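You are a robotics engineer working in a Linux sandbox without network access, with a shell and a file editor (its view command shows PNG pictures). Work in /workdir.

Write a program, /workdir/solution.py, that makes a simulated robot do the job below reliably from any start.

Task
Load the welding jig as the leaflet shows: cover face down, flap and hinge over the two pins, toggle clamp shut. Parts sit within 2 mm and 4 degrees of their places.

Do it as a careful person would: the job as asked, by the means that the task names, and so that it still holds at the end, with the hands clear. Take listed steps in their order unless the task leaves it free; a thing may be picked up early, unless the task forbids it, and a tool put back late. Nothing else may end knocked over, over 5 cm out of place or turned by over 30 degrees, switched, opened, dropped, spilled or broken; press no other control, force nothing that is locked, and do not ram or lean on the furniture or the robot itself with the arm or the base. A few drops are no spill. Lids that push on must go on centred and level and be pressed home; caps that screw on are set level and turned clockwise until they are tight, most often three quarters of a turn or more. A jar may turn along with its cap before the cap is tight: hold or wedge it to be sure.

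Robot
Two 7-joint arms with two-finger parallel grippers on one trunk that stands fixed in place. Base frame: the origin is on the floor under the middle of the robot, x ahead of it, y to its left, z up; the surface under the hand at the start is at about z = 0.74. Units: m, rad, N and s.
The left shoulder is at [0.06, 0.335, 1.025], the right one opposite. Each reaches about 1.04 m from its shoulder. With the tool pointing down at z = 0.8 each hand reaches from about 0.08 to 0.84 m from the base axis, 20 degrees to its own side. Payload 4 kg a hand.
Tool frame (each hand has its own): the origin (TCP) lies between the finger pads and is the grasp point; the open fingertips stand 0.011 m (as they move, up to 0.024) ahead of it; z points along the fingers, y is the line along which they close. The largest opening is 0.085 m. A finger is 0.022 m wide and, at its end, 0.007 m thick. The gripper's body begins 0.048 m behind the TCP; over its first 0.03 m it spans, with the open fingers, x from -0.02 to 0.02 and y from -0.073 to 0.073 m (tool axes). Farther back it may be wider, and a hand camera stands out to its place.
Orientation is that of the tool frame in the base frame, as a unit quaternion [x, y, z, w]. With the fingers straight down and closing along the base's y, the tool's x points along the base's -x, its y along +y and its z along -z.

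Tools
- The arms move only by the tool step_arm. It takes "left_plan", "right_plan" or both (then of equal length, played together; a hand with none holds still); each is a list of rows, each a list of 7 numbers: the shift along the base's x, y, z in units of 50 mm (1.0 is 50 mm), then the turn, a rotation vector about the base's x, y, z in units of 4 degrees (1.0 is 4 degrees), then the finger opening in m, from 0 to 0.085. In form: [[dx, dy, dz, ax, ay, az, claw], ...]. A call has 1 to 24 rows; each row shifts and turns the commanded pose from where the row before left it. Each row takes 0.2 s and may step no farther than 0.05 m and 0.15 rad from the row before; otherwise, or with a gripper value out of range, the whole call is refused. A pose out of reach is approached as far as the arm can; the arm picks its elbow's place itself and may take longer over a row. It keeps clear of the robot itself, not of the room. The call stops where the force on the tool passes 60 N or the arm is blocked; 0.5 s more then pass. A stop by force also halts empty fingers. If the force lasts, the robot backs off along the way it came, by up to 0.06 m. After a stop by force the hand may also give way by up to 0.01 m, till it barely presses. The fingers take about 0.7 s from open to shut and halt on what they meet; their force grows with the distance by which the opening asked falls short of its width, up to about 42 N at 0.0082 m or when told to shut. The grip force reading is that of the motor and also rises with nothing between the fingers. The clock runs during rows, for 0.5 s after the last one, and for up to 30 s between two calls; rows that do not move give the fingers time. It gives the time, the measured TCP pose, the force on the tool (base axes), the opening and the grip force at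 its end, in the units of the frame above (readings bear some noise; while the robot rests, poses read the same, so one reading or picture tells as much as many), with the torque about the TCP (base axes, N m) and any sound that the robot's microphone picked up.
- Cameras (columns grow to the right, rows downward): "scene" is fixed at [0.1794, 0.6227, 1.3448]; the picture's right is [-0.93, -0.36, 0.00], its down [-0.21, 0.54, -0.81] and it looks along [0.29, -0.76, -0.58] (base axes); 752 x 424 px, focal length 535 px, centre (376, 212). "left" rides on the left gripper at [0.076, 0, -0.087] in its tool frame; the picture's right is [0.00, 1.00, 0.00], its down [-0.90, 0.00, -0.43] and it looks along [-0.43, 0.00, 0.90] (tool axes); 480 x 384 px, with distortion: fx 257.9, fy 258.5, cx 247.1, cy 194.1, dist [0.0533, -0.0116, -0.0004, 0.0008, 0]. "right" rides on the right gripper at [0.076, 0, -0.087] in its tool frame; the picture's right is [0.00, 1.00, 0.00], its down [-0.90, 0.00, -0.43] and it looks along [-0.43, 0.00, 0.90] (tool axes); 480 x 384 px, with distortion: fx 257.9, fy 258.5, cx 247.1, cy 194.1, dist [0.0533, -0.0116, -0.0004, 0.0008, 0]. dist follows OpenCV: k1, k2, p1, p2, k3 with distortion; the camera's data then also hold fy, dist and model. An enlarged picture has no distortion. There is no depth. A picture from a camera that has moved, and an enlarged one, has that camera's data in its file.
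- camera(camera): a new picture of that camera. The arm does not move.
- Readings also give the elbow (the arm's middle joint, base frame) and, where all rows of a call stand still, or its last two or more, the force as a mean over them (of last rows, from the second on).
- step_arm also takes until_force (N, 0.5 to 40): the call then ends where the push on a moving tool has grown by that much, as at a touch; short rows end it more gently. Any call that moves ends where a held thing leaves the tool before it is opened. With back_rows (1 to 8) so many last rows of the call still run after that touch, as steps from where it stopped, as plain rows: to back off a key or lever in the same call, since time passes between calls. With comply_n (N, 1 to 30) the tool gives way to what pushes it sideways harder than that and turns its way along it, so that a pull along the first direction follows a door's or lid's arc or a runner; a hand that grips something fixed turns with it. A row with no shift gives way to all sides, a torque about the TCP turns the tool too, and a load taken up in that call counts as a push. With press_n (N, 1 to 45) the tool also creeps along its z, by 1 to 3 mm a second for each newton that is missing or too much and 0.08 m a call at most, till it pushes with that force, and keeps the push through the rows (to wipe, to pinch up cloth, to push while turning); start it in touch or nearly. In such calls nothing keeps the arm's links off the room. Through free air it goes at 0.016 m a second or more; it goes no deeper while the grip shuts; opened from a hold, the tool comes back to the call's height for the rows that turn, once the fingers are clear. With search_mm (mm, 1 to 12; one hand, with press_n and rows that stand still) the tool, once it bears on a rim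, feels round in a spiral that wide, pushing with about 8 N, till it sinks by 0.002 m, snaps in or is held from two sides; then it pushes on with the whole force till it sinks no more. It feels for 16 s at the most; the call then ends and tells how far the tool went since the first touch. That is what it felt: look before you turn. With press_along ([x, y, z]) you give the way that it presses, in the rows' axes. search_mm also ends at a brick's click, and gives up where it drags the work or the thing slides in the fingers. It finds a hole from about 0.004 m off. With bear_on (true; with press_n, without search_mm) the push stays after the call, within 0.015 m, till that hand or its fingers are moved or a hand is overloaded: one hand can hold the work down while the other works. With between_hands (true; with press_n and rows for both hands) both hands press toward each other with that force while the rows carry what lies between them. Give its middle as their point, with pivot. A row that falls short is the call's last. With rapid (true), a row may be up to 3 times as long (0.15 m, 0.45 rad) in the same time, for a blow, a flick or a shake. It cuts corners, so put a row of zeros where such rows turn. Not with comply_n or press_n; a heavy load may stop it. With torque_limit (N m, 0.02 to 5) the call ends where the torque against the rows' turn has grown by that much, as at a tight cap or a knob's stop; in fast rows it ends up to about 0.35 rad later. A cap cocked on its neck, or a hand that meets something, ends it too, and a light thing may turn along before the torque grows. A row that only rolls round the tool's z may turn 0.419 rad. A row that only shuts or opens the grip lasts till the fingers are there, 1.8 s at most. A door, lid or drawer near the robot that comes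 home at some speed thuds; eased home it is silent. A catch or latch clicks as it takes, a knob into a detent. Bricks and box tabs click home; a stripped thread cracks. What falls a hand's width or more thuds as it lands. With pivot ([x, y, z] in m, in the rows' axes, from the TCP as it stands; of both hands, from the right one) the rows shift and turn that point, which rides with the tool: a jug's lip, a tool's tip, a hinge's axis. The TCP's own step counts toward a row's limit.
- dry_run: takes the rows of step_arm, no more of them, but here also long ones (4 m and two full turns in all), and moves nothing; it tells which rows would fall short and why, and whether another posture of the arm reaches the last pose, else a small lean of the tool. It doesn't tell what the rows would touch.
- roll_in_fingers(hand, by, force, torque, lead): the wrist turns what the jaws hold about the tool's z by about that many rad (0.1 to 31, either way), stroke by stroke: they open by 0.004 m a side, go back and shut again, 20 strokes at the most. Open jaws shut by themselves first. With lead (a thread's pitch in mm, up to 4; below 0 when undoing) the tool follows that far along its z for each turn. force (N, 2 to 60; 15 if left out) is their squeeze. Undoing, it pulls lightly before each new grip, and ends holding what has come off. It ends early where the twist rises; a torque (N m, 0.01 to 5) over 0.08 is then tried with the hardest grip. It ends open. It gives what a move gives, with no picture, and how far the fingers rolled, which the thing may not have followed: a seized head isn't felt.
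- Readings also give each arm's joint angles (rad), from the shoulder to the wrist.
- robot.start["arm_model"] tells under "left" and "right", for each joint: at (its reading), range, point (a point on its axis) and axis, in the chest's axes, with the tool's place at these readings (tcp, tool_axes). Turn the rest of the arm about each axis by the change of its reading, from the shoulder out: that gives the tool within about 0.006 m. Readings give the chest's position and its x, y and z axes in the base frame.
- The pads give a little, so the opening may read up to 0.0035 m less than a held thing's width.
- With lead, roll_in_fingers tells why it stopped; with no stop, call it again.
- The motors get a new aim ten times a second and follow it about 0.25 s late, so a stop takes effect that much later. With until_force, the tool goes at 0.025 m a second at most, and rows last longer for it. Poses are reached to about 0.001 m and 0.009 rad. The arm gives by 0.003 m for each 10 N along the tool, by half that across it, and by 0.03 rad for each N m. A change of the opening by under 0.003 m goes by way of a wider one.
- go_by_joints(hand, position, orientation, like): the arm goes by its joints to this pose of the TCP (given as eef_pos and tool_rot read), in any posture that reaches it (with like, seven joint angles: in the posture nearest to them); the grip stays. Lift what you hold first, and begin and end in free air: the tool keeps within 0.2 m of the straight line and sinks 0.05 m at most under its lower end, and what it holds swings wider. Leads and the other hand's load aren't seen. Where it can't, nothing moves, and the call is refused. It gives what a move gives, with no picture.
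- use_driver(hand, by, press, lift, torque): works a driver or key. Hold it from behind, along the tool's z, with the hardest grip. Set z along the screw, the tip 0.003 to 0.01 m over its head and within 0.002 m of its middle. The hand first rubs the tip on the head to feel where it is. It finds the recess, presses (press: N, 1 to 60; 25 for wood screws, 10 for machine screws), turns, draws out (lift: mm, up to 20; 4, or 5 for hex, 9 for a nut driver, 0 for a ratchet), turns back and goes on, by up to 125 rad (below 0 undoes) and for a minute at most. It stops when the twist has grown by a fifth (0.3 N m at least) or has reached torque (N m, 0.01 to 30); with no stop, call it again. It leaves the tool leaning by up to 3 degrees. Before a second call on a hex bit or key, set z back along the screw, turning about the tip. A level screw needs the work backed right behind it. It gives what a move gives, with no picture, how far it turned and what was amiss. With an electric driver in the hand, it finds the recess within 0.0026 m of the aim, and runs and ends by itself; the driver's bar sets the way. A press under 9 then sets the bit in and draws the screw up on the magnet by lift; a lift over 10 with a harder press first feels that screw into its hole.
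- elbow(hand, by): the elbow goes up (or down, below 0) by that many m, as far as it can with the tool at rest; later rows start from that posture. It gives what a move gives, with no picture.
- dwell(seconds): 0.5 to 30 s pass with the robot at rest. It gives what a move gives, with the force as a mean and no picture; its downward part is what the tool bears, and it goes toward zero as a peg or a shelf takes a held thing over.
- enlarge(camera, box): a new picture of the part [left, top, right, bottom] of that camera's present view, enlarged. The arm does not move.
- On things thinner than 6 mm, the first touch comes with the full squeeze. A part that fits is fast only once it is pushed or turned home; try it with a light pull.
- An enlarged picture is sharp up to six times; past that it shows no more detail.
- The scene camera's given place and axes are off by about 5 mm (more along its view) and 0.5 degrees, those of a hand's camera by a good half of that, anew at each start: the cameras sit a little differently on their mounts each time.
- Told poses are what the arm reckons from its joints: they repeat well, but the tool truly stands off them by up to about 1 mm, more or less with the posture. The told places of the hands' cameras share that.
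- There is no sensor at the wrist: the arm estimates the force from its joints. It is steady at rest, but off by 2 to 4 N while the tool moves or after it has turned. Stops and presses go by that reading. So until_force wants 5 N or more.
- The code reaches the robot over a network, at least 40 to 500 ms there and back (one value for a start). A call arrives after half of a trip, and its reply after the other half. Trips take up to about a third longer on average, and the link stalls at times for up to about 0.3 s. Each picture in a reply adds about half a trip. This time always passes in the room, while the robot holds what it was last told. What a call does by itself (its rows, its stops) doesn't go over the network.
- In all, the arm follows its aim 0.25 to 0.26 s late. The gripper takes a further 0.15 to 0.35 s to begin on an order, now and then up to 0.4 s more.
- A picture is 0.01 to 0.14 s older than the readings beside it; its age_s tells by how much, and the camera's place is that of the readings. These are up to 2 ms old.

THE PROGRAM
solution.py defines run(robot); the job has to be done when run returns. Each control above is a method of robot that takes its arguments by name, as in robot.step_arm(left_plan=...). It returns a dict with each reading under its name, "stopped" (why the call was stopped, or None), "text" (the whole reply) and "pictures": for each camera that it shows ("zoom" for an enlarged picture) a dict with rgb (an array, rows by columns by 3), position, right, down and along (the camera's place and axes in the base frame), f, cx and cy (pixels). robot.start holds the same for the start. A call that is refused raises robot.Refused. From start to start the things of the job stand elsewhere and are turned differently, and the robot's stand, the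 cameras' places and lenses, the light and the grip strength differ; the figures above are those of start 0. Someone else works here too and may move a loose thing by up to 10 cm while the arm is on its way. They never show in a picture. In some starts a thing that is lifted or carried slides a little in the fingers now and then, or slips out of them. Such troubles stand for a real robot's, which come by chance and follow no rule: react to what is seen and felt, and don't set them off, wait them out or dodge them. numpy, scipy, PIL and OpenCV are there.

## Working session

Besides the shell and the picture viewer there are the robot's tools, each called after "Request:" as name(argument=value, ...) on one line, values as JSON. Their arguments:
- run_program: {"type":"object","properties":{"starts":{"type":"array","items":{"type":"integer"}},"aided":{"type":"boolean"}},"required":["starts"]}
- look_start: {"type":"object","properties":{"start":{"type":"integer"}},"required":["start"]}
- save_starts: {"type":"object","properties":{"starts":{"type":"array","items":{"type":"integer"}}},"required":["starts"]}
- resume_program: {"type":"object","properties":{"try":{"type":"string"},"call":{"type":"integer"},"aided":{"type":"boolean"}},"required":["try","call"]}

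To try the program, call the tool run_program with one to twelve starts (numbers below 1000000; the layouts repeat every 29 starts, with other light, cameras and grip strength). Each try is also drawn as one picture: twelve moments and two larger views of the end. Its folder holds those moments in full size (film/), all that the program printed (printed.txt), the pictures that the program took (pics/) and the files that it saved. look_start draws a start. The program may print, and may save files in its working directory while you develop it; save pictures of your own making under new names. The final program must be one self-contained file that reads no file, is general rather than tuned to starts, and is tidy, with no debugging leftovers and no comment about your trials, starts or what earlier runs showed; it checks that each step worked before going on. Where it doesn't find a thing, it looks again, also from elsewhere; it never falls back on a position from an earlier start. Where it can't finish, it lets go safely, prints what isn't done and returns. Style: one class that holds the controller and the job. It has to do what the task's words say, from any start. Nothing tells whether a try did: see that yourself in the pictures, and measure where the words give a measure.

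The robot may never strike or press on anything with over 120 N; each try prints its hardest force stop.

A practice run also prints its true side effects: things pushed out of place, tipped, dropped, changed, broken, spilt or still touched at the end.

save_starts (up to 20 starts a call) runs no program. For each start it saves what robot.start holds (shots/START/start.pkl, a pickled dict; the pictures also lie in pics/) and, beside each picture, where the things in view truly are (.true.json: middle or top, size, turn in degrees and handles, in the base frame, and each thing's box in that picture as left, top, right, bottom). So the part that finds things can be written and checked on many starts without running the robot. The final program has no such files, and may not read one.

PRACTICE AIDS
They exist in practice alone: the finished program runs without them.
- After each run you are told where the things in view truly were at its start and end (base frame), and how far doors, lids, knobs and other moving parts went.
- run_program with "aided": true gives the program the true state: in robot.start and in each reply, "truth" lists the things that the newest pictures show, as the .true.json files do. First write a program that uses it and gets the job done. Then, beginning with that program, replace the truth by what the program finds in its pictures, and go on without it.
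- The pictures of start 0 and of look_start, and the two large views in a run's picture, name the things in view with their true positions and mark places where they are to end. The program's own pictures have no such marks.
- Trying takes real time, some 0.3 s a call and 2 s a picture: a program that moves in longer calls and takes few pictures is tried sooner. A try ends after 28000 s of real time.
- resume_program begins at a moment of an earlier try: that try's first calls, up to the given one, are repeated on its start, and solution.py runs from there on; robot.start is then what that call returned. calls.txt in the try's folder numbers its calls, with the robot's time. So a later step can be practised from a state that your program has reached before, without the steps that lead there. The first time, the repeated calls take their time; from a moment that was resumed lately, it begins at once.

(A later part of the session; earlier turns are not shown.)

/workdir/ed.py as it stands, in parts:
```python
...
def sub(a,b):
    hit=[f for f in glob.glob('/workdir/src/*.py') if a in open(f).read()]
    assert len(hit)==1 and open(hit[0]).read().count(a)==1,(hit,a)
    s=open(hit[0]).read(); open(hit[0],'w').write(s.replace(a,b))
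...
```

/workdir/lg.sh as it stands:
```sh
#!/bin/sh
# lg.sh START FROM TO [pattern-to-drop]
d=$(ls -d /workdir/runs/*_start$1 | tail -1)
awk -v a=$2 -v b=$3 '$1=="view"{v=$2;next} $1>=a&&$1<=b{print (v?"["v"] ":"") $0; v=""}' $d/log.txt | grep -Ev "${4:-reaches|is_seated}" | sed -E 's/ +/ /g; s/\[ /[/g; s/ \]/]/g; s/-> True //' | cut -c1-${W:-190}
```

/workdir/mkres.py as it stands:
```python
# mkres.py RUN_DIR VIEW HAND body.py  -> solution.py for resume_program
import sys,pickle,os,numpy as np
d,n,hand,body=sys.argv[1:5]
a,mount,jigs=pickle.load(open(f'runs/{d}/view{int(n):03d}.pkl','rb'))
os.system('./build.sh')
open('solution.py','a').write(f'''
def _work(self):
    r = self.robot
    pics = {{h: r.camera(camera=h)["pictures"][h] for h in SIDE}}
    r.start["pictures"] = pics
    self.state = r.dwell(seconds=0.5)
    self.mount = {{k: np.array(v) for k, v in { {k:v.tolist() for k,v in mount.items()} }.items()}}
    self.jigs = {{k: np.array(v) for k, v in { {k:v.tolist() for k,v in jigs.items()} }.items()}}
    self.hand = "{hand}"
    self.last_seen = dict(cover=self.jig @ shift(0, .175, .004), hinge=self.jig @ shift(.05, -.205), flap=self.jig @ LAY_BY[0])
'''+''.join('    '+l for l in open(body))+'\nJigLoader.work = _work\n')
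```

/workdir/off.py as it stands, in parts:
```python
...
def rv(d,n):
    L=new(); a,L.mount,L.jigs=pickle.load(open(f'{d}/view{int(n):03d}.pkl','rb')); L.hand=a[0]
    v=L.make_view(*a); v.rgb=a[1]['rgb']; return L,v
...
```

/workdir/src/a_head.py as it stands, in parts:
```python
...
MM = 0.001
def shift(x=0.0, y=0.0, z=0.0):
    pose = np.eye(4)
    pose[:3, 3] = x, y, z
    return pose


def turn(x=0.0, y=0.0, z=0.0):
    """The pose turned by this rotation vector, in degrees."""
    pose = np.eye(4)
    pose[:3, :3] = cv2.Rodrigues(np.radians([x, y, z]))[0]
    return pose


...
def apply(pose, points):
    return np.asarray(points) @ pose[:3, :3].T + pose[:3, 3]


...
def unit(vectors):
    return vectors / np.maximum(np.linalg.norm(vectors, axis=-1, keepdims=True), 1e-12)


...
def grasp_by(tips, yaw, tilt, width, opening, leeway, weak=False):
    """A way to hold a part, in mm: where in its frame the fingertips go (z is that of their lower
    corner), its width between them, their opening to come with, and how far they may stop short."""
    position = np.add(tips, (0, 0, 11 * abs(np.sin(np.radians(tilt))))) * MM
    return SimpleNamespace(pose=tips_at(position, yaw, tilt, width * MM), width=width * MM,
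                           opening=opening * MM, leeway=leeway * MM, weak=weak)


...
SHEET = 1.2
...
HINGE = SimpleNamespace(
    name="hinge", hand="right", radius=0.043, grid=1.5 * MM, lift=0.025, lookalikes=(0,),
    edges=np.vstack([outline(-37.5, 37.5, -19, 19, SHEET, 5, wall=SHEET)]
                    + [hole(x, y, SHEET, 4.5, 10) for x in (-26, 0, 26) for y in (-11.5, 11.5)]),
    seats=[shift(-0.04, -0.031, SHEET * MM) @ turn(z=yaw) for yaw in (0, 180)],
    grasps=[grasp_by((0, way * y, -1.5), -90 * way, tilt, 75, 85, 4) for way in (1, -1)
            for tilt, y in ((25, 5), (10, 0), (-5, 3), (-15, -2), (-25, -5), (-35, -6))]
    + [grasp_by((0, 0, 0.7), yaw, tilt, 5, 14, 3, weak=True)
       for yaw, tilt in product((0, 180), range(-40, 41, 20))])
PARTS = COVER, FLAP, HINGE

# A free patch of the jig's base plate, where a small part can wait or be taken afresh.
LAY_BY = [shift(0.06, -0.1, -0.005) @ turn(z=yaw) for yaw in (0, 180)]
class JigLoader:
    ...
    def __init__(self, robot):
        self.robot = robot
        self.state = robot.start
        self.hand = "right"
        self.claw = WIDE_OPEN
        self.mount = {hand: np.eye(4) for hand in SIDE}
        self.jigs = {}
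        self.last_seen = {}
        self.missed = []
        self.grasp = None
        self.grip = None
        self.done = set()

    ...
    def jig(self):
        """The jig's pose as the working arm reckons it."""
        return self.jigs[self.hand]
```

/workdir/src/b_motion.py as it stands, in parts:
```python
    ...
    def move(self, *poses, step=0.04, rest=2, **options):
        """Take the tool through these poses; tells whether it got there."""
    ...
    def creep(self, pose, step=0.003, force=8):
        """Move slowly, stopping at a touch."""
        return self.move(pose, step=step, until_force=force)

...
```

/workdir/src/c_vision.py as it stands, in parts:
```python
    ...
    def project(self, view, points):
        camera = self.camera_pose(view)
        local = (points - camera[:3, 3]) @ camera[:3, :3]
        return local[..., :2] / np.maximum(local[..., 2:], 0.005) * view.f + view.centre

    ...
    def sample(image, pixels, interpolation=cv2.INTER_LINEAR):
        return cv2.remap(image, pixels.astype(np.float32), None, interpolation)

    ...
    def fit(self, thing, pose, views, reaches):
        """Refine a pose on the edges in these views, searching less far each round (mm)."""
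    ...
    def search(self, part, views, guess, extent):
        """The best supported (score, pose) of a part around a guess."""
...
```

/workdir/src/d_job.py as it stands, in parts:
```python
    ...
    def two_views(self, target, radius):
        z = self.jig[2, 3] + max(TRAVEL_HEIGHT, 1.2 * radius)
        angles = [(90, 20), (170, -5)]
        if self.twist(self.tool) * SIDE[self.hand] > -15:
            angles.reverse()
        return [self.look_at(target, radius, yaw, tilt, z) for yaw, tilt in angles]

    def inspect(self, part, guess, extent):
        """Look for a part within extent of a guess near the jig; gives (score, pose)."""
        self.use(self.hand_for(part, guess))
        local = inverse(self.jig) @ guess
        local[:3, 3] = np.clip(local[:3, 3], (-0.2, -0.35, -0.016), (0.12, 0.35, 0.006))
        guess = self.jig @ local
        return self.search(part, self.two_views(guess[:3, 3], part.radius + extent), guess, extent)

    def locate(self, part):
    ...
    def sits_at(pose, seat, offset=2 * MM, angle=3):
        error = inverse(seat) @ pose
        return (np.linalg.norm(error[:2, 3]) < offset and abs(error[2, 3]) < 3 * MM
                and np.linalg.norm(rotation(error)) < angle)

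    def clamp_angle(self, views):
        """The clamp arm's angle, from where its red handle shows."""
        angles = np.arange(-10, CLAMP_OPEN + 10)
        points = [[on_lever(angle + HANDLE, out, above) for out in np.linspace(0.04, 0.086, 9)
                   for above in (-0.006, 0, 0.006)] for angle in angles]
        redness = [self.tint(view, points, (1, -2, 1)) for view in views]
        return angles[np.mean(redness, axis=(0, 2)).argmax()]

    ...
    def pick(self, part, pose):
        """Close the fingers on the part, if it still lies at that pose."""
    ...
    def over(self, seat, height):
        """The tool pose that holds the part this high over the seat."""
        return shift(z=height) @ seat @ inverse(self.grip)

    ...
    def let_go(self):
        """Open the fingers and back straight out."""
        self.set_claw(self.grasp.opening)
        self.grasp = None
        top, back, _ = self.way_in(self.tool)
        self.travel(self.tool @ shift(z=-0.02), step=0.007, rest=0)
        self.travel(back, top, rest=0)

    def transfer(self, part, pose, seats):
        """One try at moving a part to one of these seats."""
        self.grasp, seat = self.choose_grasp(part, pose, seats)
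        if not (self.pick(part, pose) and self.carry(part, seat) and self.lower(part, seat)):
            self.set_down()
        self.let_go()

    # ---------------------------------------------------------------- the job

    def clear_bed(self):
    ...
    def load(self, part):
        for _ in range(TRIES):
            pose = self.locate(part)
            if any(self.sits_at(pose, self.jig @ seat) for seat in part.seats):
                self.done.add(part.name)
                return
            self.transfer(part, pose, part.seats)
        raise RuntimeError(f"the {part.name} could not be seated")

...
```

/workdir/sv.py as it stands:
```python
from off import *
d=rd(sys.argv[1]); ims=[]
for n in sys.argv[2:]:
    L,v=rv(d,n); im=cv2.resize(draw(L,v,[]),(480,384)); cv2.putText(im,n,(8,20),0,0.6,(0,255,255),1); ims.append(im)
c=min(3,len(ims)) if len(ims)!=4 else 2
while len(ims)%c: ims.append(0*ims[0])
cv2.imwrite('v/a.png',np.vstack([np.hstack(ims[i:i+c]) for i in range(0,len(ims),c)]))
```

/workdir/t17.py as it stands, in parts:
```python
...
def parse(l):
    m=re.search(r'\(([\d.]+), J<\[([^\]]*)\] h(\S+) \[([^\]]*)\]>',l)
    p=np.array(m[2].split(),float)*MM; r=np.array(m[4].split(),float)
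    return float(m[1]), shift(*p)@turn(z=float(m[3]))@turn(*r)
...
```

View /workdir/v/a.png

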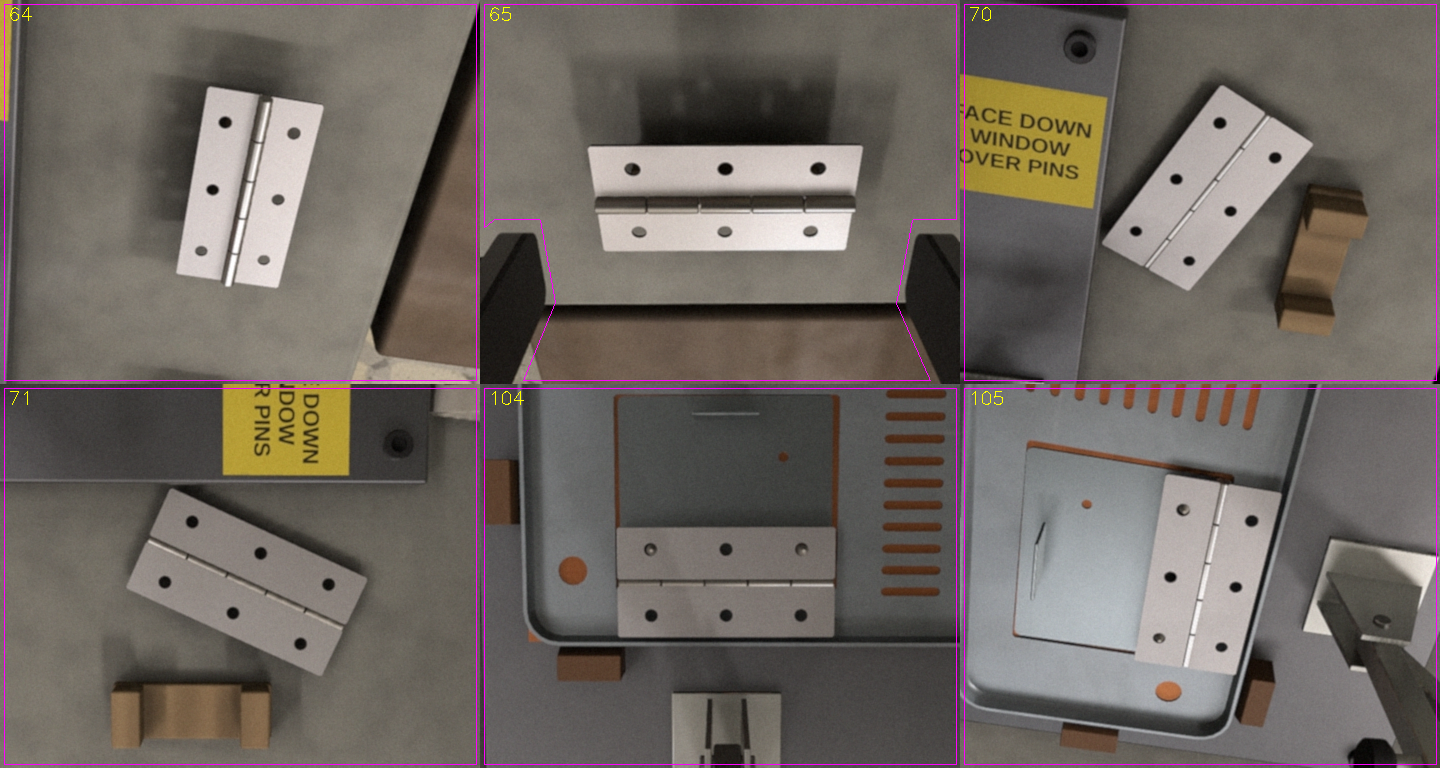

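```bash
cd /workdir && cat > t19.py <<'E'
from t17 import *
def meas(L,pose,views):
    across=np.arange(-6,6.1,0.25)*MM
    pts=apply(pose,[[(x*MM,y,SHEET*MM) for y in across] for x in range(-34,35,4)])
    out=[]
    for v in views:
        p=L.fit(HINGE,pose,[v],(1.5,1))
        pts=apply(p,[[(x*MM,y,SHEET*MM) for y in across] for x in range(-34,35,4)])
        prof=np.median(L.sample(v.image,L.project(v,pts)).mean(axis=2),axis=0)
        g=np.diff(prof)**2; y=(across[1:]+across[:-1])/2
        out.append(np.sqrt(g@y**2/g.sum())*1000)
    return out
for d in sorted(glob.glob('runs/019_*'))+sorted(glob.glob('runs/017_*')):
    ls=open(d+'/log.txt').read().split('\n'); n=0; r=[]
    for l in ls:
        if l.startswith('   view'): n=int(l.split()[1])
        if ' inspect hinge' in l:
            s,p=parse(l)
            if s>.73:
                L,v=rv(d,n); _,v0=rv(d,n-1); r.append(f'{n}:{np.round(meas(L,L.jig@p,[v0,v]),1)}')
    print(d[5:],*r)
E
python t19.py; W=170 ./lg.sh 26 395 450 'reaches|best_fit'; grep -n "" runs/019_start26/calls.txt | awk '$0~/ 4[234][0-9]\./' | head -30
```

```text
019_start18
019_start2 42:[1.7 1.9] 52:[1.9 1.9]
019_start22 38:[1.8 1.6] 46:[1.6 1.8]
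019_start23 45:[1.8 1.5] 53:[1.5 1.7]
019_start24 40:[1.9 1.6] 49:[1.5 1.6]
019_start25
019_start26 64:[1.6 1.9] 69:[0.9 1. ] 71:[0.9 0.8] 74:[0.8 0.9] 82:[0.9 0.9] 105:[0.9 0.9] 108:[0.9 0.9] 133:[0.9 0.9] 148:[0.9 0.8] 177:[0.8 0.9] 200:[0.9 0.9]
019_start27 47:[1.9 1.7] 58:[1.8 1.9]
019_start28 63:[1.6 1.8] 74:[1.7 1.5]
019_start4 39:[1.7 2. ] 50:[1.7 1.9]
017_start13 45:[1.5 1.8] 53:[1.5 1.5]
017_start14 55:[1.9 1.8] 65:[1.9 1.9]
017_start15 53:[1.9 1.6] 61:[1.7 1.8]
017_start16 52:[1.7 1.9] 61:[1.8 2. ]
017_start17 38:[1.7 1.7] 48:[1.7 1.5]
017_start18
017_start19 54:[1.7 2. ] 62:[1.9 1.9]
017_start20 49:[1.8 1.5] 60:[1.5 1.7]
017_start21 40:[1.7 1.8] 51:[1.7 1.7]
017_start5 43:[2.  1.9] 57:[2.1 2. ]
[64] 399 move Jv<[51.1 -191.7 160.] h-90.1 [0.3 -5.3]> Jv<[51.1 -191.7 114.7] h-90.1 [0.3 -5.3]> err [-0.3 -0.1 0.1] [-0. -0. -0.2] F[-0.8, -0.8, -2.0] w0.0851 
 403 move Jv<[51.4 -198.1 45.] h-90.1 [0.3 -5.3]> err [-0.7 0.3 -0.7] [-0.2 -0. -0.2] F[1.2, -1.0, 0.5] w0.0851 
 407 move Jv<[51.6 -200.9 15.1] h-90.1 [0.3 -5.3]> err [0.2 0.2 0.7] [-0. -0. 0.3] F[0.2, 0.5, 0.8] w0.0851 
 410 move F[0.6, 0.1, 1.1] w0.0749 
410 pick hinge J<[51.7 -205.3 0.9] h-0.1 [-0.3 -0.3]> ff25.0
 412 move Jv<[52. -200.7 38.9] h-89.8 [0.3 -5.3]> err [0. -0.1 0.1] [-0.1 -0.1 0.] F[0.6, -1.0, 0.7] w0.0749 
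412 sense_grip hinge v<[0.3 4.6 15.8] h-89.6 [0.2 -5.2]> w0.0749
 414 move Jv<[52. -200.8 39.8] h-89.7 [0.4 -5.4]> err [0. 0.2 0.] [0. 0. -0.] F[0.2, -1.3, 0.6] w0.0749 
414 sense_grip hinge v<[0.2 4.6 15.8] h-89.6 [0.2 -5.3]> w0.0749
414 route arr Jv<[-39.8 -26.4 40.8] h-89.6 [0.2 -5.3]> -> (Jv<[60. -210. 39.8] h-89.7 [0.4 -5.4]>, Jv<[60. -20. 40.8] h-89.6 [0.2 -5.3]>, Jv<[-39.8 -26.4 40.8] h-89.6 [0.
 418 move Jv<[60. -20. 40.8] h-89.6 [0.2 -5.3]> Jv<[-39.8 -26.4 40.8] h-89.6 [0.2 -5.3]> -> False err [98.6 -95. -1.] [-0.2 -0. 0.] F[0.2, 0.2, 0.4] w0.0605 STOP row 9: t
418 sense_grip hinge -> False v<[0.2 4.6 15.8] h-89.6 [0.2 -5.3]> w0.0605
418 == set_down 
 420 move F[0.8, -0.3, -0.2] w0.0851 
 422 move Jv<[59.8 -120.9 59.6] h-89.8 [0.2 -5.4]> err [-0.3 0.6 0.3] [-0. -0. -0.1] F[0.1, -0.2, -0.7] w0.0851 
 423 move Jv<[59.5 -113.3 139.3] h-89.8 [0.2 -5.4]> Jv<[59.5 -113.3 160.] h-89.8 [0.2 -5.4]> err [0.4 -0.5 -0.1] [0.2 -0.2 0.] F[0.5, 0.0, -0.2] w0.0851 
423 == locate hinge
 425 move Jv<[58.9 -142.2 160.] h-89.8 [-0. 20.]> err [-0.6 0.1 -0.8] [-0.1 0.3 0.2] F[1.1, 0.0, 0.4] w0.0851 
[68] 430 move Jv<[112.6 -116.1 160.] h-169.8 [0. -5.]> err [0.4 0.1 1.] [-0.2 0. 0.2] F[-0.2, 0.3, 0.4] w0.0851 
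430 inspect hinge J<[58.8 -125.7 24.] h0.0 [-0.2 -0.]> 0.025 -> (0.925, J<[70.2 -159. -10.5] h155.2 [-1. 0.2]>)
 433 move Jv<[133.4 -147.7 160.] h-169.8 [0. -5.]> err [0.2 -0.9 0.] [-0. -0.1 -0.1] F[1.4, 0.3, 0.4] w0.0851 
[70] 438 move Jv<[70.2 -173.9 160.] h-89.8 [-0. 20.]> err [0.4 -0.1 0.] [-0.1 0. -0.1] F[0.5, -0.1, 1.2] w0.0851 
438 inspect hinge J<[70.2 -159. -10.5] h155.2 [-1. 0.2]> 0.025 -> (0.9327, J<[70.1 -158.9 -11.1] h155.4 [-0.4 -0.1]>)
438 == transfer hinge J<[70.1 -158.9 -11.1] h155.4 [-0.4 -0.1]>
438 choose_grasp hinge J<[70.1 -158.9 -11.1] h155.4 [-0.4 -0.1]> (<[-40. -31. 1.2] h-0.0 [0. 0.]>, <[-40. -31. 1.2] h180.0 [0. 0.]>) -> (v<[-0. -4.3 14.2] h90.0 [-0. -5.]
 443 move Jv<[75.4 -148. 160.] h-114.6 [-0.1 -4.6]> Jv<[75.4 -148. 102.8] h-114.6 [-0.1 -4.6]> err [-0. 0.2 0.1] [0.2 0.2 0.1] F[0.0, 0.4, 0.8] w0.0851 
 447 move Jv<[73. -153. 33.] h-114.6 [-0.1 -4.6]> err [-0.3 0.9 -1.2] [-0.2 -0. -0.1] F[-0.3, 0.2, 0.5] w0.0851 
195:195 420.1 s step_arm
196:196 421.6 s step_arm
197:197 423.2 s step_arm
198:198 425.4 s step_arm
199:199 426.0 s enlarge
200:200 430.4 s step_arm
201:201 430.9 s enlarge
202:202 433.0 s step_arm
203:203 433.4 s enlarge
204:204 437.8 s step_arm
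205:205 438.2 s enlarge
206:206 439.4 s dry_run
207:207 442.6 s step_arm
208:208 446.9 s step_arm
209:209 447.4 s enlarge
```

```bash
cd /workdir && python - <<'E'
from ed import *
sub('''    def clamp_angle(self, views):''','''    def knuckle_shows(self, pose, views):
        """Whether the hinge lies right side up: its knuckle is a broad band, its back a thin seam."""
        across = np.linspace(-6, 6, 49)
        points = np.array([[(x, y, SHEET) for y in across] for x in range(-34, 35, 4)]) * MM
        spreads = []
        for view in views:
            pixels = self.project(view, apply(self.fit(HINGE, pose, [view], (1.5, 1)), points))
            slope = np.gradient(np.median(self.sample(view.image, pixels).mean(axis=2), axis=0))
            spreads.append(np.linalg.norm(unit(slope) * across))
        return np.mean(spreads) > 1.25

    def clamp_angle(self, views):''')
sub('''        return self.search(part, self.two_views(guess[:3, 3], part.radius + extent), guess, extent)
''','''        views = self.two_views(guess[:3, 3], part.radius + extent)
        score, pose = self.search(part, views, guess, extent)
        self.upturned = part is HINGE and not self.knuckle_shows(pose, views)
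        return score, pose
''')
sub('''        self.missed = []
        self.grasp = None''','''        self.upturned = False
        self.missed = []
        self.grasp = None''')
sub('''    # ---------------------------------------------------------------- the job
''','''    def turn_over(self, pose):
        """Bring the upturned hinge to the lay-by, and there tip it over one long edge."""
        spot = self.jig @ LAY_BY[0]
        pose = pose @ turn(z=180 * (pose[:3, 1] @ spot[:3, 1] < 0))
        if not self.sits_at(pose, spot @ shift(z=3 * MM), 0.01, 20):
            self.transfer(HINGE, pose, LAY_BY)
            return
        self.grasp = LOW_GRASP
        swing = [spot @ shift(y=0.018) @ turn(x=angle) for angle in range(0, 106, 15)]
        if (self.pick(HINGE, pose) and self.move(self.over(pose, 0.02), step=0.01)
                and self.move(*(self.over(each, 0.026) for each in swing), step=0.01)):
            self.creep(self.over(swing[-1], 0.019))
        self.let_go()

    # ---------------------------------------------------------------- the job
''')
sub('''            if any(self.sits_at(pose, self.jig @ seat) for seat in part.seats):
                self.done.add(part.name)
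                return
            self.transfer(part, pose, part.seats)
''','''            if self.upturned:
                self.turn_over(pose)
            elif not any(self.sits_at(pose, self.jig @ seat) for seat in part.seats):
                self.transfer(part, pose, part.seats)
            else:
                self.done.add(part.name)
                return
''')
sub('''for yaw in (0, 180)]


class''','''for yaw in (0, 180)]

# Taken with the hand leaning this far, an upturned hinge can be swung on past upright.
LOW_GRASP = grasp_by((0, -6, -2.5), -90, -40, 75, 85, 4)


class''') if False else None
s=open('src/a_head.py').read().rstrip('\n')+'''

# Taken with the hand leaning this far, an upturned hinge can be swung on past upright.
LOW_GRASP = grasp_by((0, -6, -2.5), -90, -40, 75, 85, 4)


'''
open('src/a_head.py','w').write(s)
E
cat > b2.py <<'E'
self.last_seen['hinge'] = self.jig @ shift(.07, -.159, -.011)
self.done = {'cover', 'flap'}
self.load(HINGE)
E
python mkres.py 019_start26 70 right b2.py; head -5 src/b_motion.py
```

```text
    # ---------------------------------------------------------------- moving

    @property
    def tool(self):
        pose = shift(*self.state[self.hand + "_eef_pos"])Traceback (most recent call last):
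  File "<string>", line 1, in <module>
    import solution
  File "/workdir/solution.py", line 225
    @property
IndentationError: unexpected indent
```

Request:
resume_program(try="runs/019_start26", call=201)

```text
start 26: the program crashed; ended at 431 s after 0 calls; force stops 0; side effects: none; picture: runs/020_start26/film.png
truly, at the start (base frame, m): pressed cover middle [0.431, 0.165, 0.764], turned 90.0 degrees; tabbed flap middle [0.264, -0.191, 0.748], turned -109.0 degrees; flat hinge middle [0.481, -0.215, 0.759], turned -90.0 degrees; toggle clamp middle [0.391, -0.115, 0.829], turned to 95.0 degrees (shut 0.0, open 95.0); water tube middle [0.513, -0.415, 0.783], turned -90.0 degrees; copper shank middle [0.589, -0.415, 0.783], turned -90.0 degrees; leaflet middle [0.682, 0.086, 0.873], turned -97.0 degrees; electrode cap middle [0.501, -0.505, 0.752], turned -90.0 degrees
truly, at the end (base frame, m): pressed cover middle [0.431, -0.01, 0.76], turned 90.0 degrees; tabbed flap middle [0.39, -0.01, 0.764], turned -90.0 degrees; flat hinge middle [0.5, -0.169, 0.743], turned 66.0 degrees; toggle clamp middle [0.391, -0.115, 0.829], turned to 95.0 degrees (shut 0.0, open 95.0); leaflet middle [0.682, 0.086, 0.873], turned -97.0 degrees; water tube middle [0.513, -0.415, 0.783], turned -90.0 degrees; copper shank middle [0.589, -0.415, 0.783], turned -90.0 degrees; red work t-shirt middle [0.43, 0.659, 0.784], its own corners (two of the hem, then the upper outer ends) [[0.419, 0.729, 0.741], [0.423, 0.518, 0.749], [0.369, 0.606, 0.741], [0.38, 0.644, 0.741]], the middle of its top edge [0.358, 0.589, 0.741], 13% lying open; electrode cap middle [0.501, -0.505, 0.752], turned -90.0 degrees
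truly, parts that move: toggle clamp turns from 0 (shut) to 95 (open) degrees: 95 at the start, 95 to 95 on the way, 95 at the end
Traceback (most recent call last):
  File "solution.py", line 225
    @property
IndentationError: unexpected indent
```

```bash
cd /workdir && python - <<'E'
s=open('src/a_head.py').read()
add='''
# Taken with the hand leaning this far, an upturned hinge can be swung on past upright.
LOW_GRASP = grasp_by((0, -6, -2.5), -90, -40, 75, 85, 4)
'''
s=s.replace(add,'').rstrip('\n')+'\n\n'
s=s.replace("for yaw in (0, 180)]\n\n\nclass","for yaw in (0, 180)]\n"+add+"\n\nclass")
open('src/a_head.py','w').write(s)
E
python mkres.py 019_start26 70 right b2.py
```

```text
(no output)
```

Request:
resume_program(try="runs/019_start26", call=201)

```text
start 26: the program ran to its end; ended at 739 s after 144 calls; force stops 0; side effects: none; picture: runs/021_start26/film.png
truly, at the start (base frame, m): pressed cover middle [0.431, 0.165, 0.764], turned 90.0 degrees; tabbed flap middle [0.264, -0.191, 0.748], turned -109.0 degrees; flat hinge middle [0.481, -0.215, 0.759], turned -90.0 degrees; toggle clamp middle [0.391, -0.115, 0.829], turned to 95.0 degrees (shut 0.0, open 95.0); water tube middle [0.513, -0.415, 0.783], turned -90.0 degrees; copper shank middle [0.589, -0.415, 0.783], turned -90.0 degrees; leaflet middle [0.682, 0.086, 0.873], turned -97.0 degrees; electrode cap middle [0.501, -0.505, 0.752], turned -90.0 degrees
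truly, at the end (base frame, m): pressed cover middle [0.431, -0.01, 0.76], turned 90.0 degrees; tabbed flap middle [0.39, -0.01, 0.764], turned -90.0 degrees; flat hinge middle [0.391, -0.041, 0.76], turned 90.0 degrees; water tube middle [0.513, -0.415, 0.783], turned -90.0 degrees; electrode cap middle [0.501, -0.505, 0.752], turned -90.0 degrees; copper shank middle [0.589, -0.415, 0.783], turned -90.0 degrees; red work t-shirt middle [0.43, 0.659, 0.784], its own corners (two of the hem, then the upper outer ends) [[0.419, 0.729, 0.741], [0.423, 0.518, 0.749], [0.369, 0.606, 0.741], [0.38, 0.644, 0.741]], the middle of its top edge [0.358, 0.589, 0.741], 13% lying open; toggle clamp middle [0.391, -0.115, 0.829], turned to 95.0 degrees (shut 0.0, open 95.0)
truly, parts that move: toggle clamp turns from 0 (shut) to 95 (open) degrees: 95 at the start, 95 to 95 on the way, 95 at the end
Not done: clamp
t739 cpu7 transfers [0, 0, 5] inspects 9 stops 2 lost 2 unreach 0
```

```bash
cd /workdir && W=170 ./lg.sh 26 430 740 'reaches|best_fit|sense_grip hinge v|^ *(\[[0-9]*\])? *[0-9]+ move .*w0.0[0-9]* *$|route'; echo; W=170 ./lg.sh 26 488 530 'reaches|best_fit'
```

```text
434 == locate hinge
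441 inspect hinge J<[70. -159. -11.] h-0.0 [0. 0.]> 0.025 -> (0.9352, J<[70.3 -158.9 -11.3] h155.4 [-0.3 -0.1]>)
441 == transfer hinge J<[70.3 -158.9 -11.3] h-24.6 [0.3 0.1]>
441 choose_grasp hinge J<[70.3 -158.9 -11.3] h-24.6 [0.3 0.1]> (<[60. -100. -5.] h-0.0 [0. 0.]>, <[60. -100. -5.] h180.0 [0. 0.]>) -> (v<[-0. 1.2 16.5] h-90.0 [-0. -25.]>
457 pick hinge J<[70.3 -158.9 -11.3] h-24.6 [0.3 0.1]> -> False ff2.7
457 == set_down 
463 == locate hinge
471 inspect hinge J<[70.3 -158.9 -11.3] h155.4 [-0.3 -0.1]> 0.025 -> (0.9359, J<[75.1 -164.5 -11.9] h-26.6 [0.4 0.3]>)
471 == transfer hinge J<[75.1 -164.5 -11.9] h-26.6 [0.4 0.3]>
471 choose_grasp hinge J<[75.1 -164.5 -11.9] h-26.6 [0.4 0.3]> (<[60. -100. -5.] h-0.0 [0. 0.]>, <[60. -100. -5.] h180.0 [0. 0.]>) -> (v<[0. -1.2 16.5] h-90.0 [-0. 25.]>,
488 pick hinge J<[75.1 -164.5 -11.9] h-26.6 [0.4 0.3]> ff24.6
490 sense_grip hinge v<[0.3 -1.5 16.2] h-89.8 [-0.2 24.9]> w0.0749
493 sense_grip hinge v<[0.3 -1.5 16.2] h-89.8 [-0.3 25.]> w0.0749
496 sense_grip hinge v<[0.2 -1.4 16.1] h-89.8 [-0.2 24.2]> w0.0749
496 == lower hinge J<[60. -100. -5.] h-0.0 [0. 0.]>
499 sense_grip hinge v<[0.2 -1.8 16.2] h-89.7 [-0.1 24.3]> w0.0749
501 sense_grip hinge v<[0.2 -1.5 16.] h-89.8 [-0.2 24.3]> w0.0749
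503 sense_grip hinge v<[0.3 -1.8 16.1] h-89.7 [-0.1 24.2]> w0.0749
506 sense_grip hinge v<[0.3 -1.5 16.2] h-89.8 [-0.1 24.5]> w0.0749
510 sense_grip hinge v<[0. -1.6 16.1] h-89.7 [-0.2 24.2]> w0.0749
517 == locate hinge
524 inspect hinge J<[60.5 -100.4 -0.5] h0.3 [-0. 0.2]> 0.025 -> (0.9399, J<[60.2 -99.7 0.8] h0.3 [0.2 -0.6]>)
540 pick hinge J<[60.2 -99.7 0.8] h0.3 [0.2 -0.6]> -> False ff2.3
547 == locate hinge
555 inspect hinge J<[60.2 -99.7 0.8] h0.3 [0.2 -0.6]> 0.025 -> (0.9461, J<[68.9 -104.1 0.1] h-0.7 [0.2 -0.2]>)
572 pick hinge J<[68.9 -104.1 0.1] h-0.7 [0.2 -0.2]> ff25.1
586 == locate hinge
594 inspect hinge J<[68.9 -104.1 0.1] h-0.7 [0.2 -0.2]> 0.025 -> (0.9628, J<[58.5 -90.9 -3.7] h0.9 [-0.3 -0.3]>)
594 == transfer hinge J<[58.5 -90.9 -3.7] h0.9 [-0.3 -0.3]>
594 choose_grasp hinge J<[58.5 -90.9 -3.7] h0.9 [-0.3 -0.3]> (<[-40. -31. 1.2] h-0.0 [0. 0.]>, <[-40. -31. 1.2] h180.0 [0. 0.]>) -> (v<[0. -1.2 16.5] h-90.0 [-0. 25.]>, J
612 pick hinge J<[58.5 -90.9 -3.7] h0.9 [-0.3 -0.3]> ff24.7
613 sense_grip hinge v<[0.2 -1.2 18.4] h-89.9 [-0.4 25.]> w0.0749
616 sense_grip hinge v<[0.1 -1.2 18.5] h-90.0 [0.3 24.4]> w0.0749
 620 move Jv<[30. 40. 43.5] h90.0 [0.3 24.4]> Jv<[-40.1 -29.8 43.5] h90.0 [0.3 24.4]> -> False err [94.9 20.6 -1.4] [0.8 -0.2 154.8] F[-0.6, 1.3, -1.6] w0.0605 STOP row 1
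620 sense_grip hinge -> False v<[0.1 -1.2 18.5] h-90.0 [0.3 24.4]> w0.0605
620 == set_down 
625 == locate hinge
632 inspect hinge J<[55.1 -7.7 23.6] h-25.2 [-0. 0.6]> 0.025 -> (0.9418, J<[59. -35.7 6.] h0.7 [-11.2 -0.2]>)
640 inspect hinge J<[59. -35.7 6.] h0.7 [-11.2 -0.2]> 0.025 -> (0.933, J<[58.8 -36.1 6.4] h0.6 [-11.5 -0.1]>)
640 == transfer hinge J<[58.8 -36.1 6.4] h0.6 [-11.5 -0.1]>
640 choose_grasp hinge J<[58.8 -36.1 6.4] h0.6 [-11.5 -0.1]> (<[-40. -31. 1.2] h-0.0 [0. 0.]>, <[-40. -31. 1.2] h180.0 [0. 0.]>) -> (v<[-0. -1.8 15.6] h90.0 [0. -15.]>, J
661 pick hinge J<[58.8 -36.1 6.4] h0.6 [-11.5 -0.1]> ff25.4
663 sense_grip hinge v<[-0.3 -0.8 19.3] h89.7 [-0.5 -14.2]> w0.0749
665 sense_grip hinge v<[-0.2 -0.8 19.2] h89.7 [-0.4 -14.4]> w0.0749
 674 move Jv<[30. -20. 44.2] h-90.3 [-0.4 -14.4]> Jv<[-39.8 -30.2 44.2] h-90.3 [-0.4 -14.4]> -> False err [-0.9 0.8 0.9] [-0.2 -0. 0.2] F[0.0, -1.0, -0.4] w0.0605 STOP ro
674 sense_grip hinge -> False v<[-0.2 -0.8 19.2] h89.7 [-0.4 -14.4]> w0.0605
674 == set_down 
680 == locate hinge
688 inspect hinge J<[-40.8 -30.3 25.9] h-179.8 [0.2 0.]> 0.025 -> (0.9595, J<[-33.4 -29.6 7.5] h-0.9 [15.5 0.1]>)
688 == transfer hinge J<[-33.4 -29.6 7.5] h-0.9 [15.5 0.1]>
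688 choose_grasp hinge J<[-33.4 -29.6 7.5] h-0.9 [15.5 0.1]> (<[-40. -31. 1.2] h-0.0 [0. 0.]>, <[-40. -31. 1.2] h180.0 [0. 0.]>) -> (v<[-0. 1.2 16.5] h-90.0 [-0. -25.]>, 
704 pick hinge J<[-33.4 -29.6 7.5] h-0.9 [15.5 0.1]> ff24.8
706 sense_grip hinge v<[-0.1 2.1 17.6] h-89.7 [0.9 -24.8]> w0.0749
708 sense_grip hinge v<[-0.1 2.1 17.6] h-89.7 [0.9 -24.9]> w0.0749
711 sense_grip hinge v<[0.1 2.1 17.7] h-89.6 [0.8 -24.7]> w0.0749
711 == lower hinge J<[-40. -31. 1.2] h-0.0 [0. 0.]>
714 sense_grip hinge v<[-0.2 2.2 17.5] h-89.6 [0.8 -24.8]> w0.0749
716 sense_grip hinge v<[-0.2 2.2 17.6] h-89.7 [0.8 -24.7]> w0.0749
720 sense_grip hinge v<[-0.3 2.2 17.5] h-89.8 [0.8 -24.7]> w0.0749
727 == locate hinge
735 inspect hinge J<[-40.2 -31.8 2.5] h0.0 [0.1 -0.]> 0.025 -> (0.9379, J<[-39.9 -30.9 2.4] h0.0 [-0.5 -0.5]>)

[6] 488 move F[0.7, -0.5, 0.3] w0.0749 
488 pick hinge J<[75.1 -164.5 -11.9] h-26.6 [0.4 0.3]> ff24.6
 490 move Jv<[75. -166.5 40.4] h-116.3 [-0.3 25.4]> err [-0.2 0.2 -0.4] [0.1 -0.1 0.] F[0.5, 1.0, 0.0] w0.0749 
490 sense_grip hinge v<[0.3 -1.5 16.2] h-89.8 [-0.2 24.9]> w0.0749
 493 move Jv<[74.8 -166.3 40.2] h-116.3 [-0.2 25.6]> err [0. -0.1 -0.4] [-0. 0. -0.] F[0.6, 1.0, -0.2] w0.0749 
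493 sense_grip hinge v<[0.3 -1.5 16.2] h-89.8 [-0.3 25.]> w0.0749
493 route arr Jv<[60.3 -101.5 41.2] h-89.8 [-0.3 25.]> -> (Jv<[60.3 -101.5 41.2] h-89.8 [-0.3 25.]>)
 496 move Jv<[60.3 -101.5 41.2] h-89.8 [-0.3 25.]> err [-0.5 -0.2 0.2] [-0.1 0.2 -0.2] F[-0.4, -0.3, 0.3] w0.0749 
496 sense_grip hinge v<[0.2 -1.4 16.1] h-89.8 [-0.2 24.2]> w0.0749
496 == lower hinge J<[60. -100. -5.] h-0.0 [0. 0.]>
 499 move Jv<[60.2 -101.4 30.1] h-89.8 [-0.2 24.2]> err [-0.2 0.2 0.3] [-0.2 -0. 0.3] F[-0.4, -0.6, 1.1] w0.0749 
499 sense_grip hinge v<[0.2 -1.8 16.2] h-89.7 [-0.1 24.3]> w0.0749
 501 move Jv<[60.2 -101.8 30.2] h-89.7 [-0.1 24.3]> err [0.5 0. 0.3] [0.1 -0.4 -0.4] F[-0.3, 0.2, 0.3] w0.0749 
501 sense_grip hinge v<[0.2 -1.5 16.] h-89.8 [-0.2 24.3]> w0.0749
 503 move Jv<[60.2 -101.5 30.] h-89.8 [-0.2 24.3]> err [0. 0.2 0.] [-0. 0.3 0.3] F[0.2, -0.5, -0.4] w0.0749 
503 sense_grip hinge v<[0.3 -1.8 16.1] h-89.7 [-0.1 24.2]> w0.0749
 506 move Jv<[60.3 -101.8 30.1] h-89.7 [-0.1 24.2]> err [-0.1 -0.1 -0.7] [0.2 -0.3 -0.4] F[0.4, -0.2, -0.4] w0.0749 
506 sense_grip hinge v<[0.3 -1.5 16.2] h-89.8 [-0.1 24.5]> w0.0749
 510 move Jv<[60.3 -101.5 12.5] h-89.8 [-0.1 24.5]> err [0.6 -0.4 3.1] [-0. 0.2 0.3] F[0.2, 0.2, 6.6] w0.0749 
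510 sense_grip hinge v<[0. -1.6 16.1] h-89.7 [-0.2 24.2]> w0.0749
 514 move F[0.6, -0.2, 0.2] w0.0851 
 516 move Jv<[61.1 -110.4 33.8] h-89.4 [-0.3 24.4]> err [-0.7 -0. -2.5] [0. -0.2 -0.] F[0.4, -0.7, 0.5] w0.0851 
 517 move Jv<[61.8 -143.4 106.7] h-89.4 [-0.3 24.4]> Jv<[61.8 -143.4 160.] h-89.4 [-0.3 24.4]> err [-0. -0.3 0.] [-0.1 0.3 -0.] F[0.4, 0.2, -0.3] w0.0851 
517 == locate hinge
 519 move Jv<[60.6 -116.2 160.] h-89.8 [-0. 20.]> err [-0. -0.2 -0.3] [-0. -0.1 0.1] F[-0.5, 0.1, 1.1] w0.0851 
[15] 524 move Jv<[118. -90.1 160.] h-169.8 [0. -5.]> err [-0.4 1.2 -0.5] [0. -0.3 -0.] F[-1.5, 1.8, -0.3] w0.0851 
524 inspect hinge J<[60.5 -100.4 -0.5] h0.3 [-0. 0.2]> 0.025 -> (0.9399, J<[60.2 -99.7 0.8] h0.3 [0.2 -0.6]>)
 530 move Jv<[58.9 -32.3 160.] h-89.7 [0.6 -39.8]> Jv<[58.9 -32.3 93.6] h-89.7 [0.6 -39.8]> err [0.5 -0. -0.1] [-0.4 0.1 -0.2] F[-1.2, -0.3, 0.1] w0.0851 
```

View /workdir/runs/021_start26/film.png

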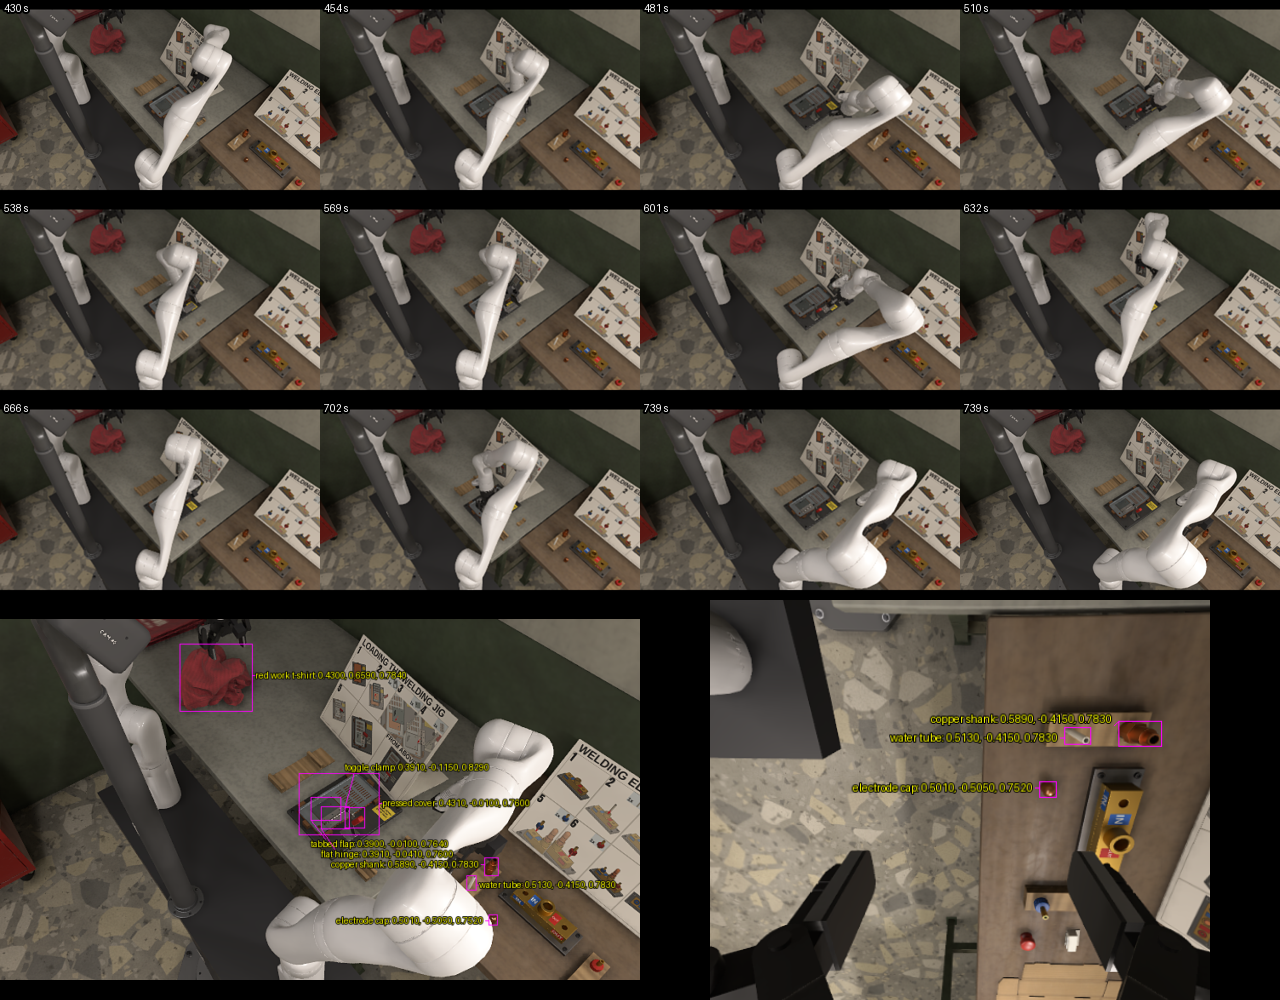

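```bash
cd /workdir && W=170 ./lg.sh 26 442 463 'reaches'; W=170 ./lg.sh 26 525 590 'reaches|best_fit'; python sv.py 26 3 17 18 20 21 22
```

```text
[2] 446 move Jv<[88.4 -120. 160.] h-114.6 [-0.1 -24.7]> Jv<[88.4 -120. 96.1] h-114.6 [-0.1 -24.7]> err [-0.6 0.5 -0.2] [0.2 0. -0.3] F[-0.3, 0.5, 0.2] w0.0851 
 450 move Jv<[76.1 -146.5 32.5] h-114.6 [-0.1 -24.7]> err [0.8 -0. 0.7] [-0.1 -0.1 -0.1] F[0.6, -0.4, 0.7] w0.0851 
[3] 450 best_fit hinge -> (0.9599, J<[69.7 -159.6 -12.2] h-24.6 [0.4 0.2]>)
 454 move Jv<[70.8 -157.9 5.2] h-114.6 [-0.1 -24.7]> err [-1. 0.5 0.5] [-0.1 -0.1 0.4] F[-0.3, 0.4, -1.2] w0.0851 
 457 move F[-1.3, 1.5, 4.1] w0.0616 
457 pick hinge J<[70.3 -158.9 -11.3] h-24.6 [0.3 0.1]> -> False ff2.7
457 == set_down 
 460 move F[0.0, 0.8, -1.1] w0.0851 
 461 move Jv<[74.3 -148.6 27.] h-114.1 [0.3 -24.6]> err [-0.6 -1. -2.6] [-0. 0.7 0.] F[-0.6, 0.2, -0.7] w0.0851 
 463 move Jv<[87.5 -118.1 99.8] h-114.1 [0.3 -24.6]> Jv<[87.5 -118.1 160.] h-114.1 [0.3 -24.6]> err [0. 0.2 0.] [0.1 -0. -0.3] F[-0.9, -0.3, -1.4] w0.0851 
463 == locate hinge
[16] 530 move Jv<[58.9 -32.3 160.] h-89.7 [0.6 -39.8]> Jv<[58.9 -32.3 93.6] h-89.7 [0.6 -39.8]> err [0.5 -0. -0.1] [-0.4 0.1 -0.2] F[-1.2, -0.3, 0.1] w0.0851 
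 534 move Jv<[59.7 -77. 39.8] h-89.7 [0.6 -39.8]> err [-0.6 -0.7 -0.] [0. -0.2 -0.2] F[0.6, 1.2, 0.4] w0.0851 
 538 move Jv<[60. -96.2 16.7] h-89.7 [0.6 -39.8]> err [-0.3 0.1 -0.1] [-0. -0.2 0.2] F[-1.6, -0.5, -1.2] w0.0851 
 540 move F[-0.7, 0.2, 3.1] w0.0612 
540 pick hinge J<[60.2 -99.7 0.8] h0.3 [0.2 -0.6]> -> False ff2.3
 543 move F[-0.5, -0.7, -1.5] w0.0851 
 545 move Jv<[60.5 -82.2 35.3] h-89.4 [1. -39.5]> err [-0.7 -1.2 -2.7] [-0.3 0.3 0.1] F[-0.5, -0.4, -0.9] w0.0851 
 547 move Jv<[58.9 -31.3 97.] h-89.4 [1. -39.5]> Jv<[58.9 -31.3 160.] h-89.4 [1. -39.5]> err [0.1 0.3 0.5] [0.2 0.2 -0.4] F[-0.9, -1.0, -1.6] w0.0851 
547 == locate hinge
 550 move Jv<[60.3 -115.6 160.] h-89.8 [-0. 20.]> err [0.1 -0.9 -1.] [-0.1 -0. 0.1] F[0.4, 0.1, -0.2] w0.0851 
[18] 555 move Jv<[116.9 -89.5 160.] h-169.8 [0. -5.]> err [-1.3 0.4 0.7] [-0.1 -0.2 0.3] F[-0.3, -0.1, 0.1] w0.0851 
555 inspect hinge J<[60.2 -99.7 0.8] h0.3 [0.2 -0.6]> 0.025 -> (0.9461, J<[68.9 -104.1 0.1] h-0.7 [0.2 -0.2]>)
 560 move Jv<[69.3 -36.6 160.] h-90.7 [0.2 -39.8]> Jv<[69.3 -36.6 92.8] h-90.7 [0.2 -39.8]> err [-0.2 -0.5 0.8] [0.1 -0.1 -0.4] F[0.0, -0.1, -1.0] w0.0851 
 565 move Jv<[69. -81.4 39.] h-90.7 [0.2 -39.8]> err [0.7 -0.7 -0.1] [-0. -0.2 0.1] F[-1.3, -1.3, 0.1] w0.0851 
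 569 move Jv<[68.9 -100.6 16.] h-90.7 [0.2 -39.8]> err [-0.2 -0.5 0.2] [-0.4 0.2 0.1] F[-0.5, 0.1, 0.2] w0.0851 
 572 move F[-0.8, 0.0, 0.8] w0.0749 
572 pick hinge J<[68.9 -104.1 0.1] h-0.7 [0.2 -0.2]> ff25.1
 573 move Jv<[68.7 -101.1 36.2] h-90.5 [0.1 -40.2]> err [-0.2 -0.1 -0.4] [0. 0. 0.] F[-0.2, -0.9, -0.4] w0.0749 
 578 move Jv<[59.8 -98.1 24.] h-89.8 [0.1 49.6]> Jv<[59.8 -98.4 19.8] h-89.9 [0.2 64.6]> err [-0.2 0.1 -0.] [0.2 -0. -0.3] F[2.7, 1.4, 1.5] w0.0749 
 580 move Jv<[59.8 -98.4 12.8] h-89.9 [0.2 64.6]> err [0.3 -0.2 1.3] [0.2 0.2 0.3] F[0.2, 0.2, 2.7] w0.0749 
 582 move F[-0.2, 0.1, -0.3] w0.0851 
 584 move Jv<[60. -116.8 21.7] h-89.4 [0.3 64.6]> err [-0.3 0.4 0.3] [0. -0. -0.1] F[-0.4, -0.2, -0.8] w0.0851 
 586 move Jv<[60.5 -189. 56.1] h-89.4 [0.3 64.6]> Jv<[60.5 -189. 160.] h-89.4 [0.3 64.6]> err [-0.2 -0.1 -0.6] [-0. -0.1 -0.2] F[0.5, 0.2, 0.2] w0.0851 
586 == locate hinge
 589 move Jv<[69. -120. 160.] h-89.8 [-0. 20.]> err [1.3 0.1 0.] [-0. 0.1 -0.1] F[-1.1, 0.3, -0.8] w0.0851 
```

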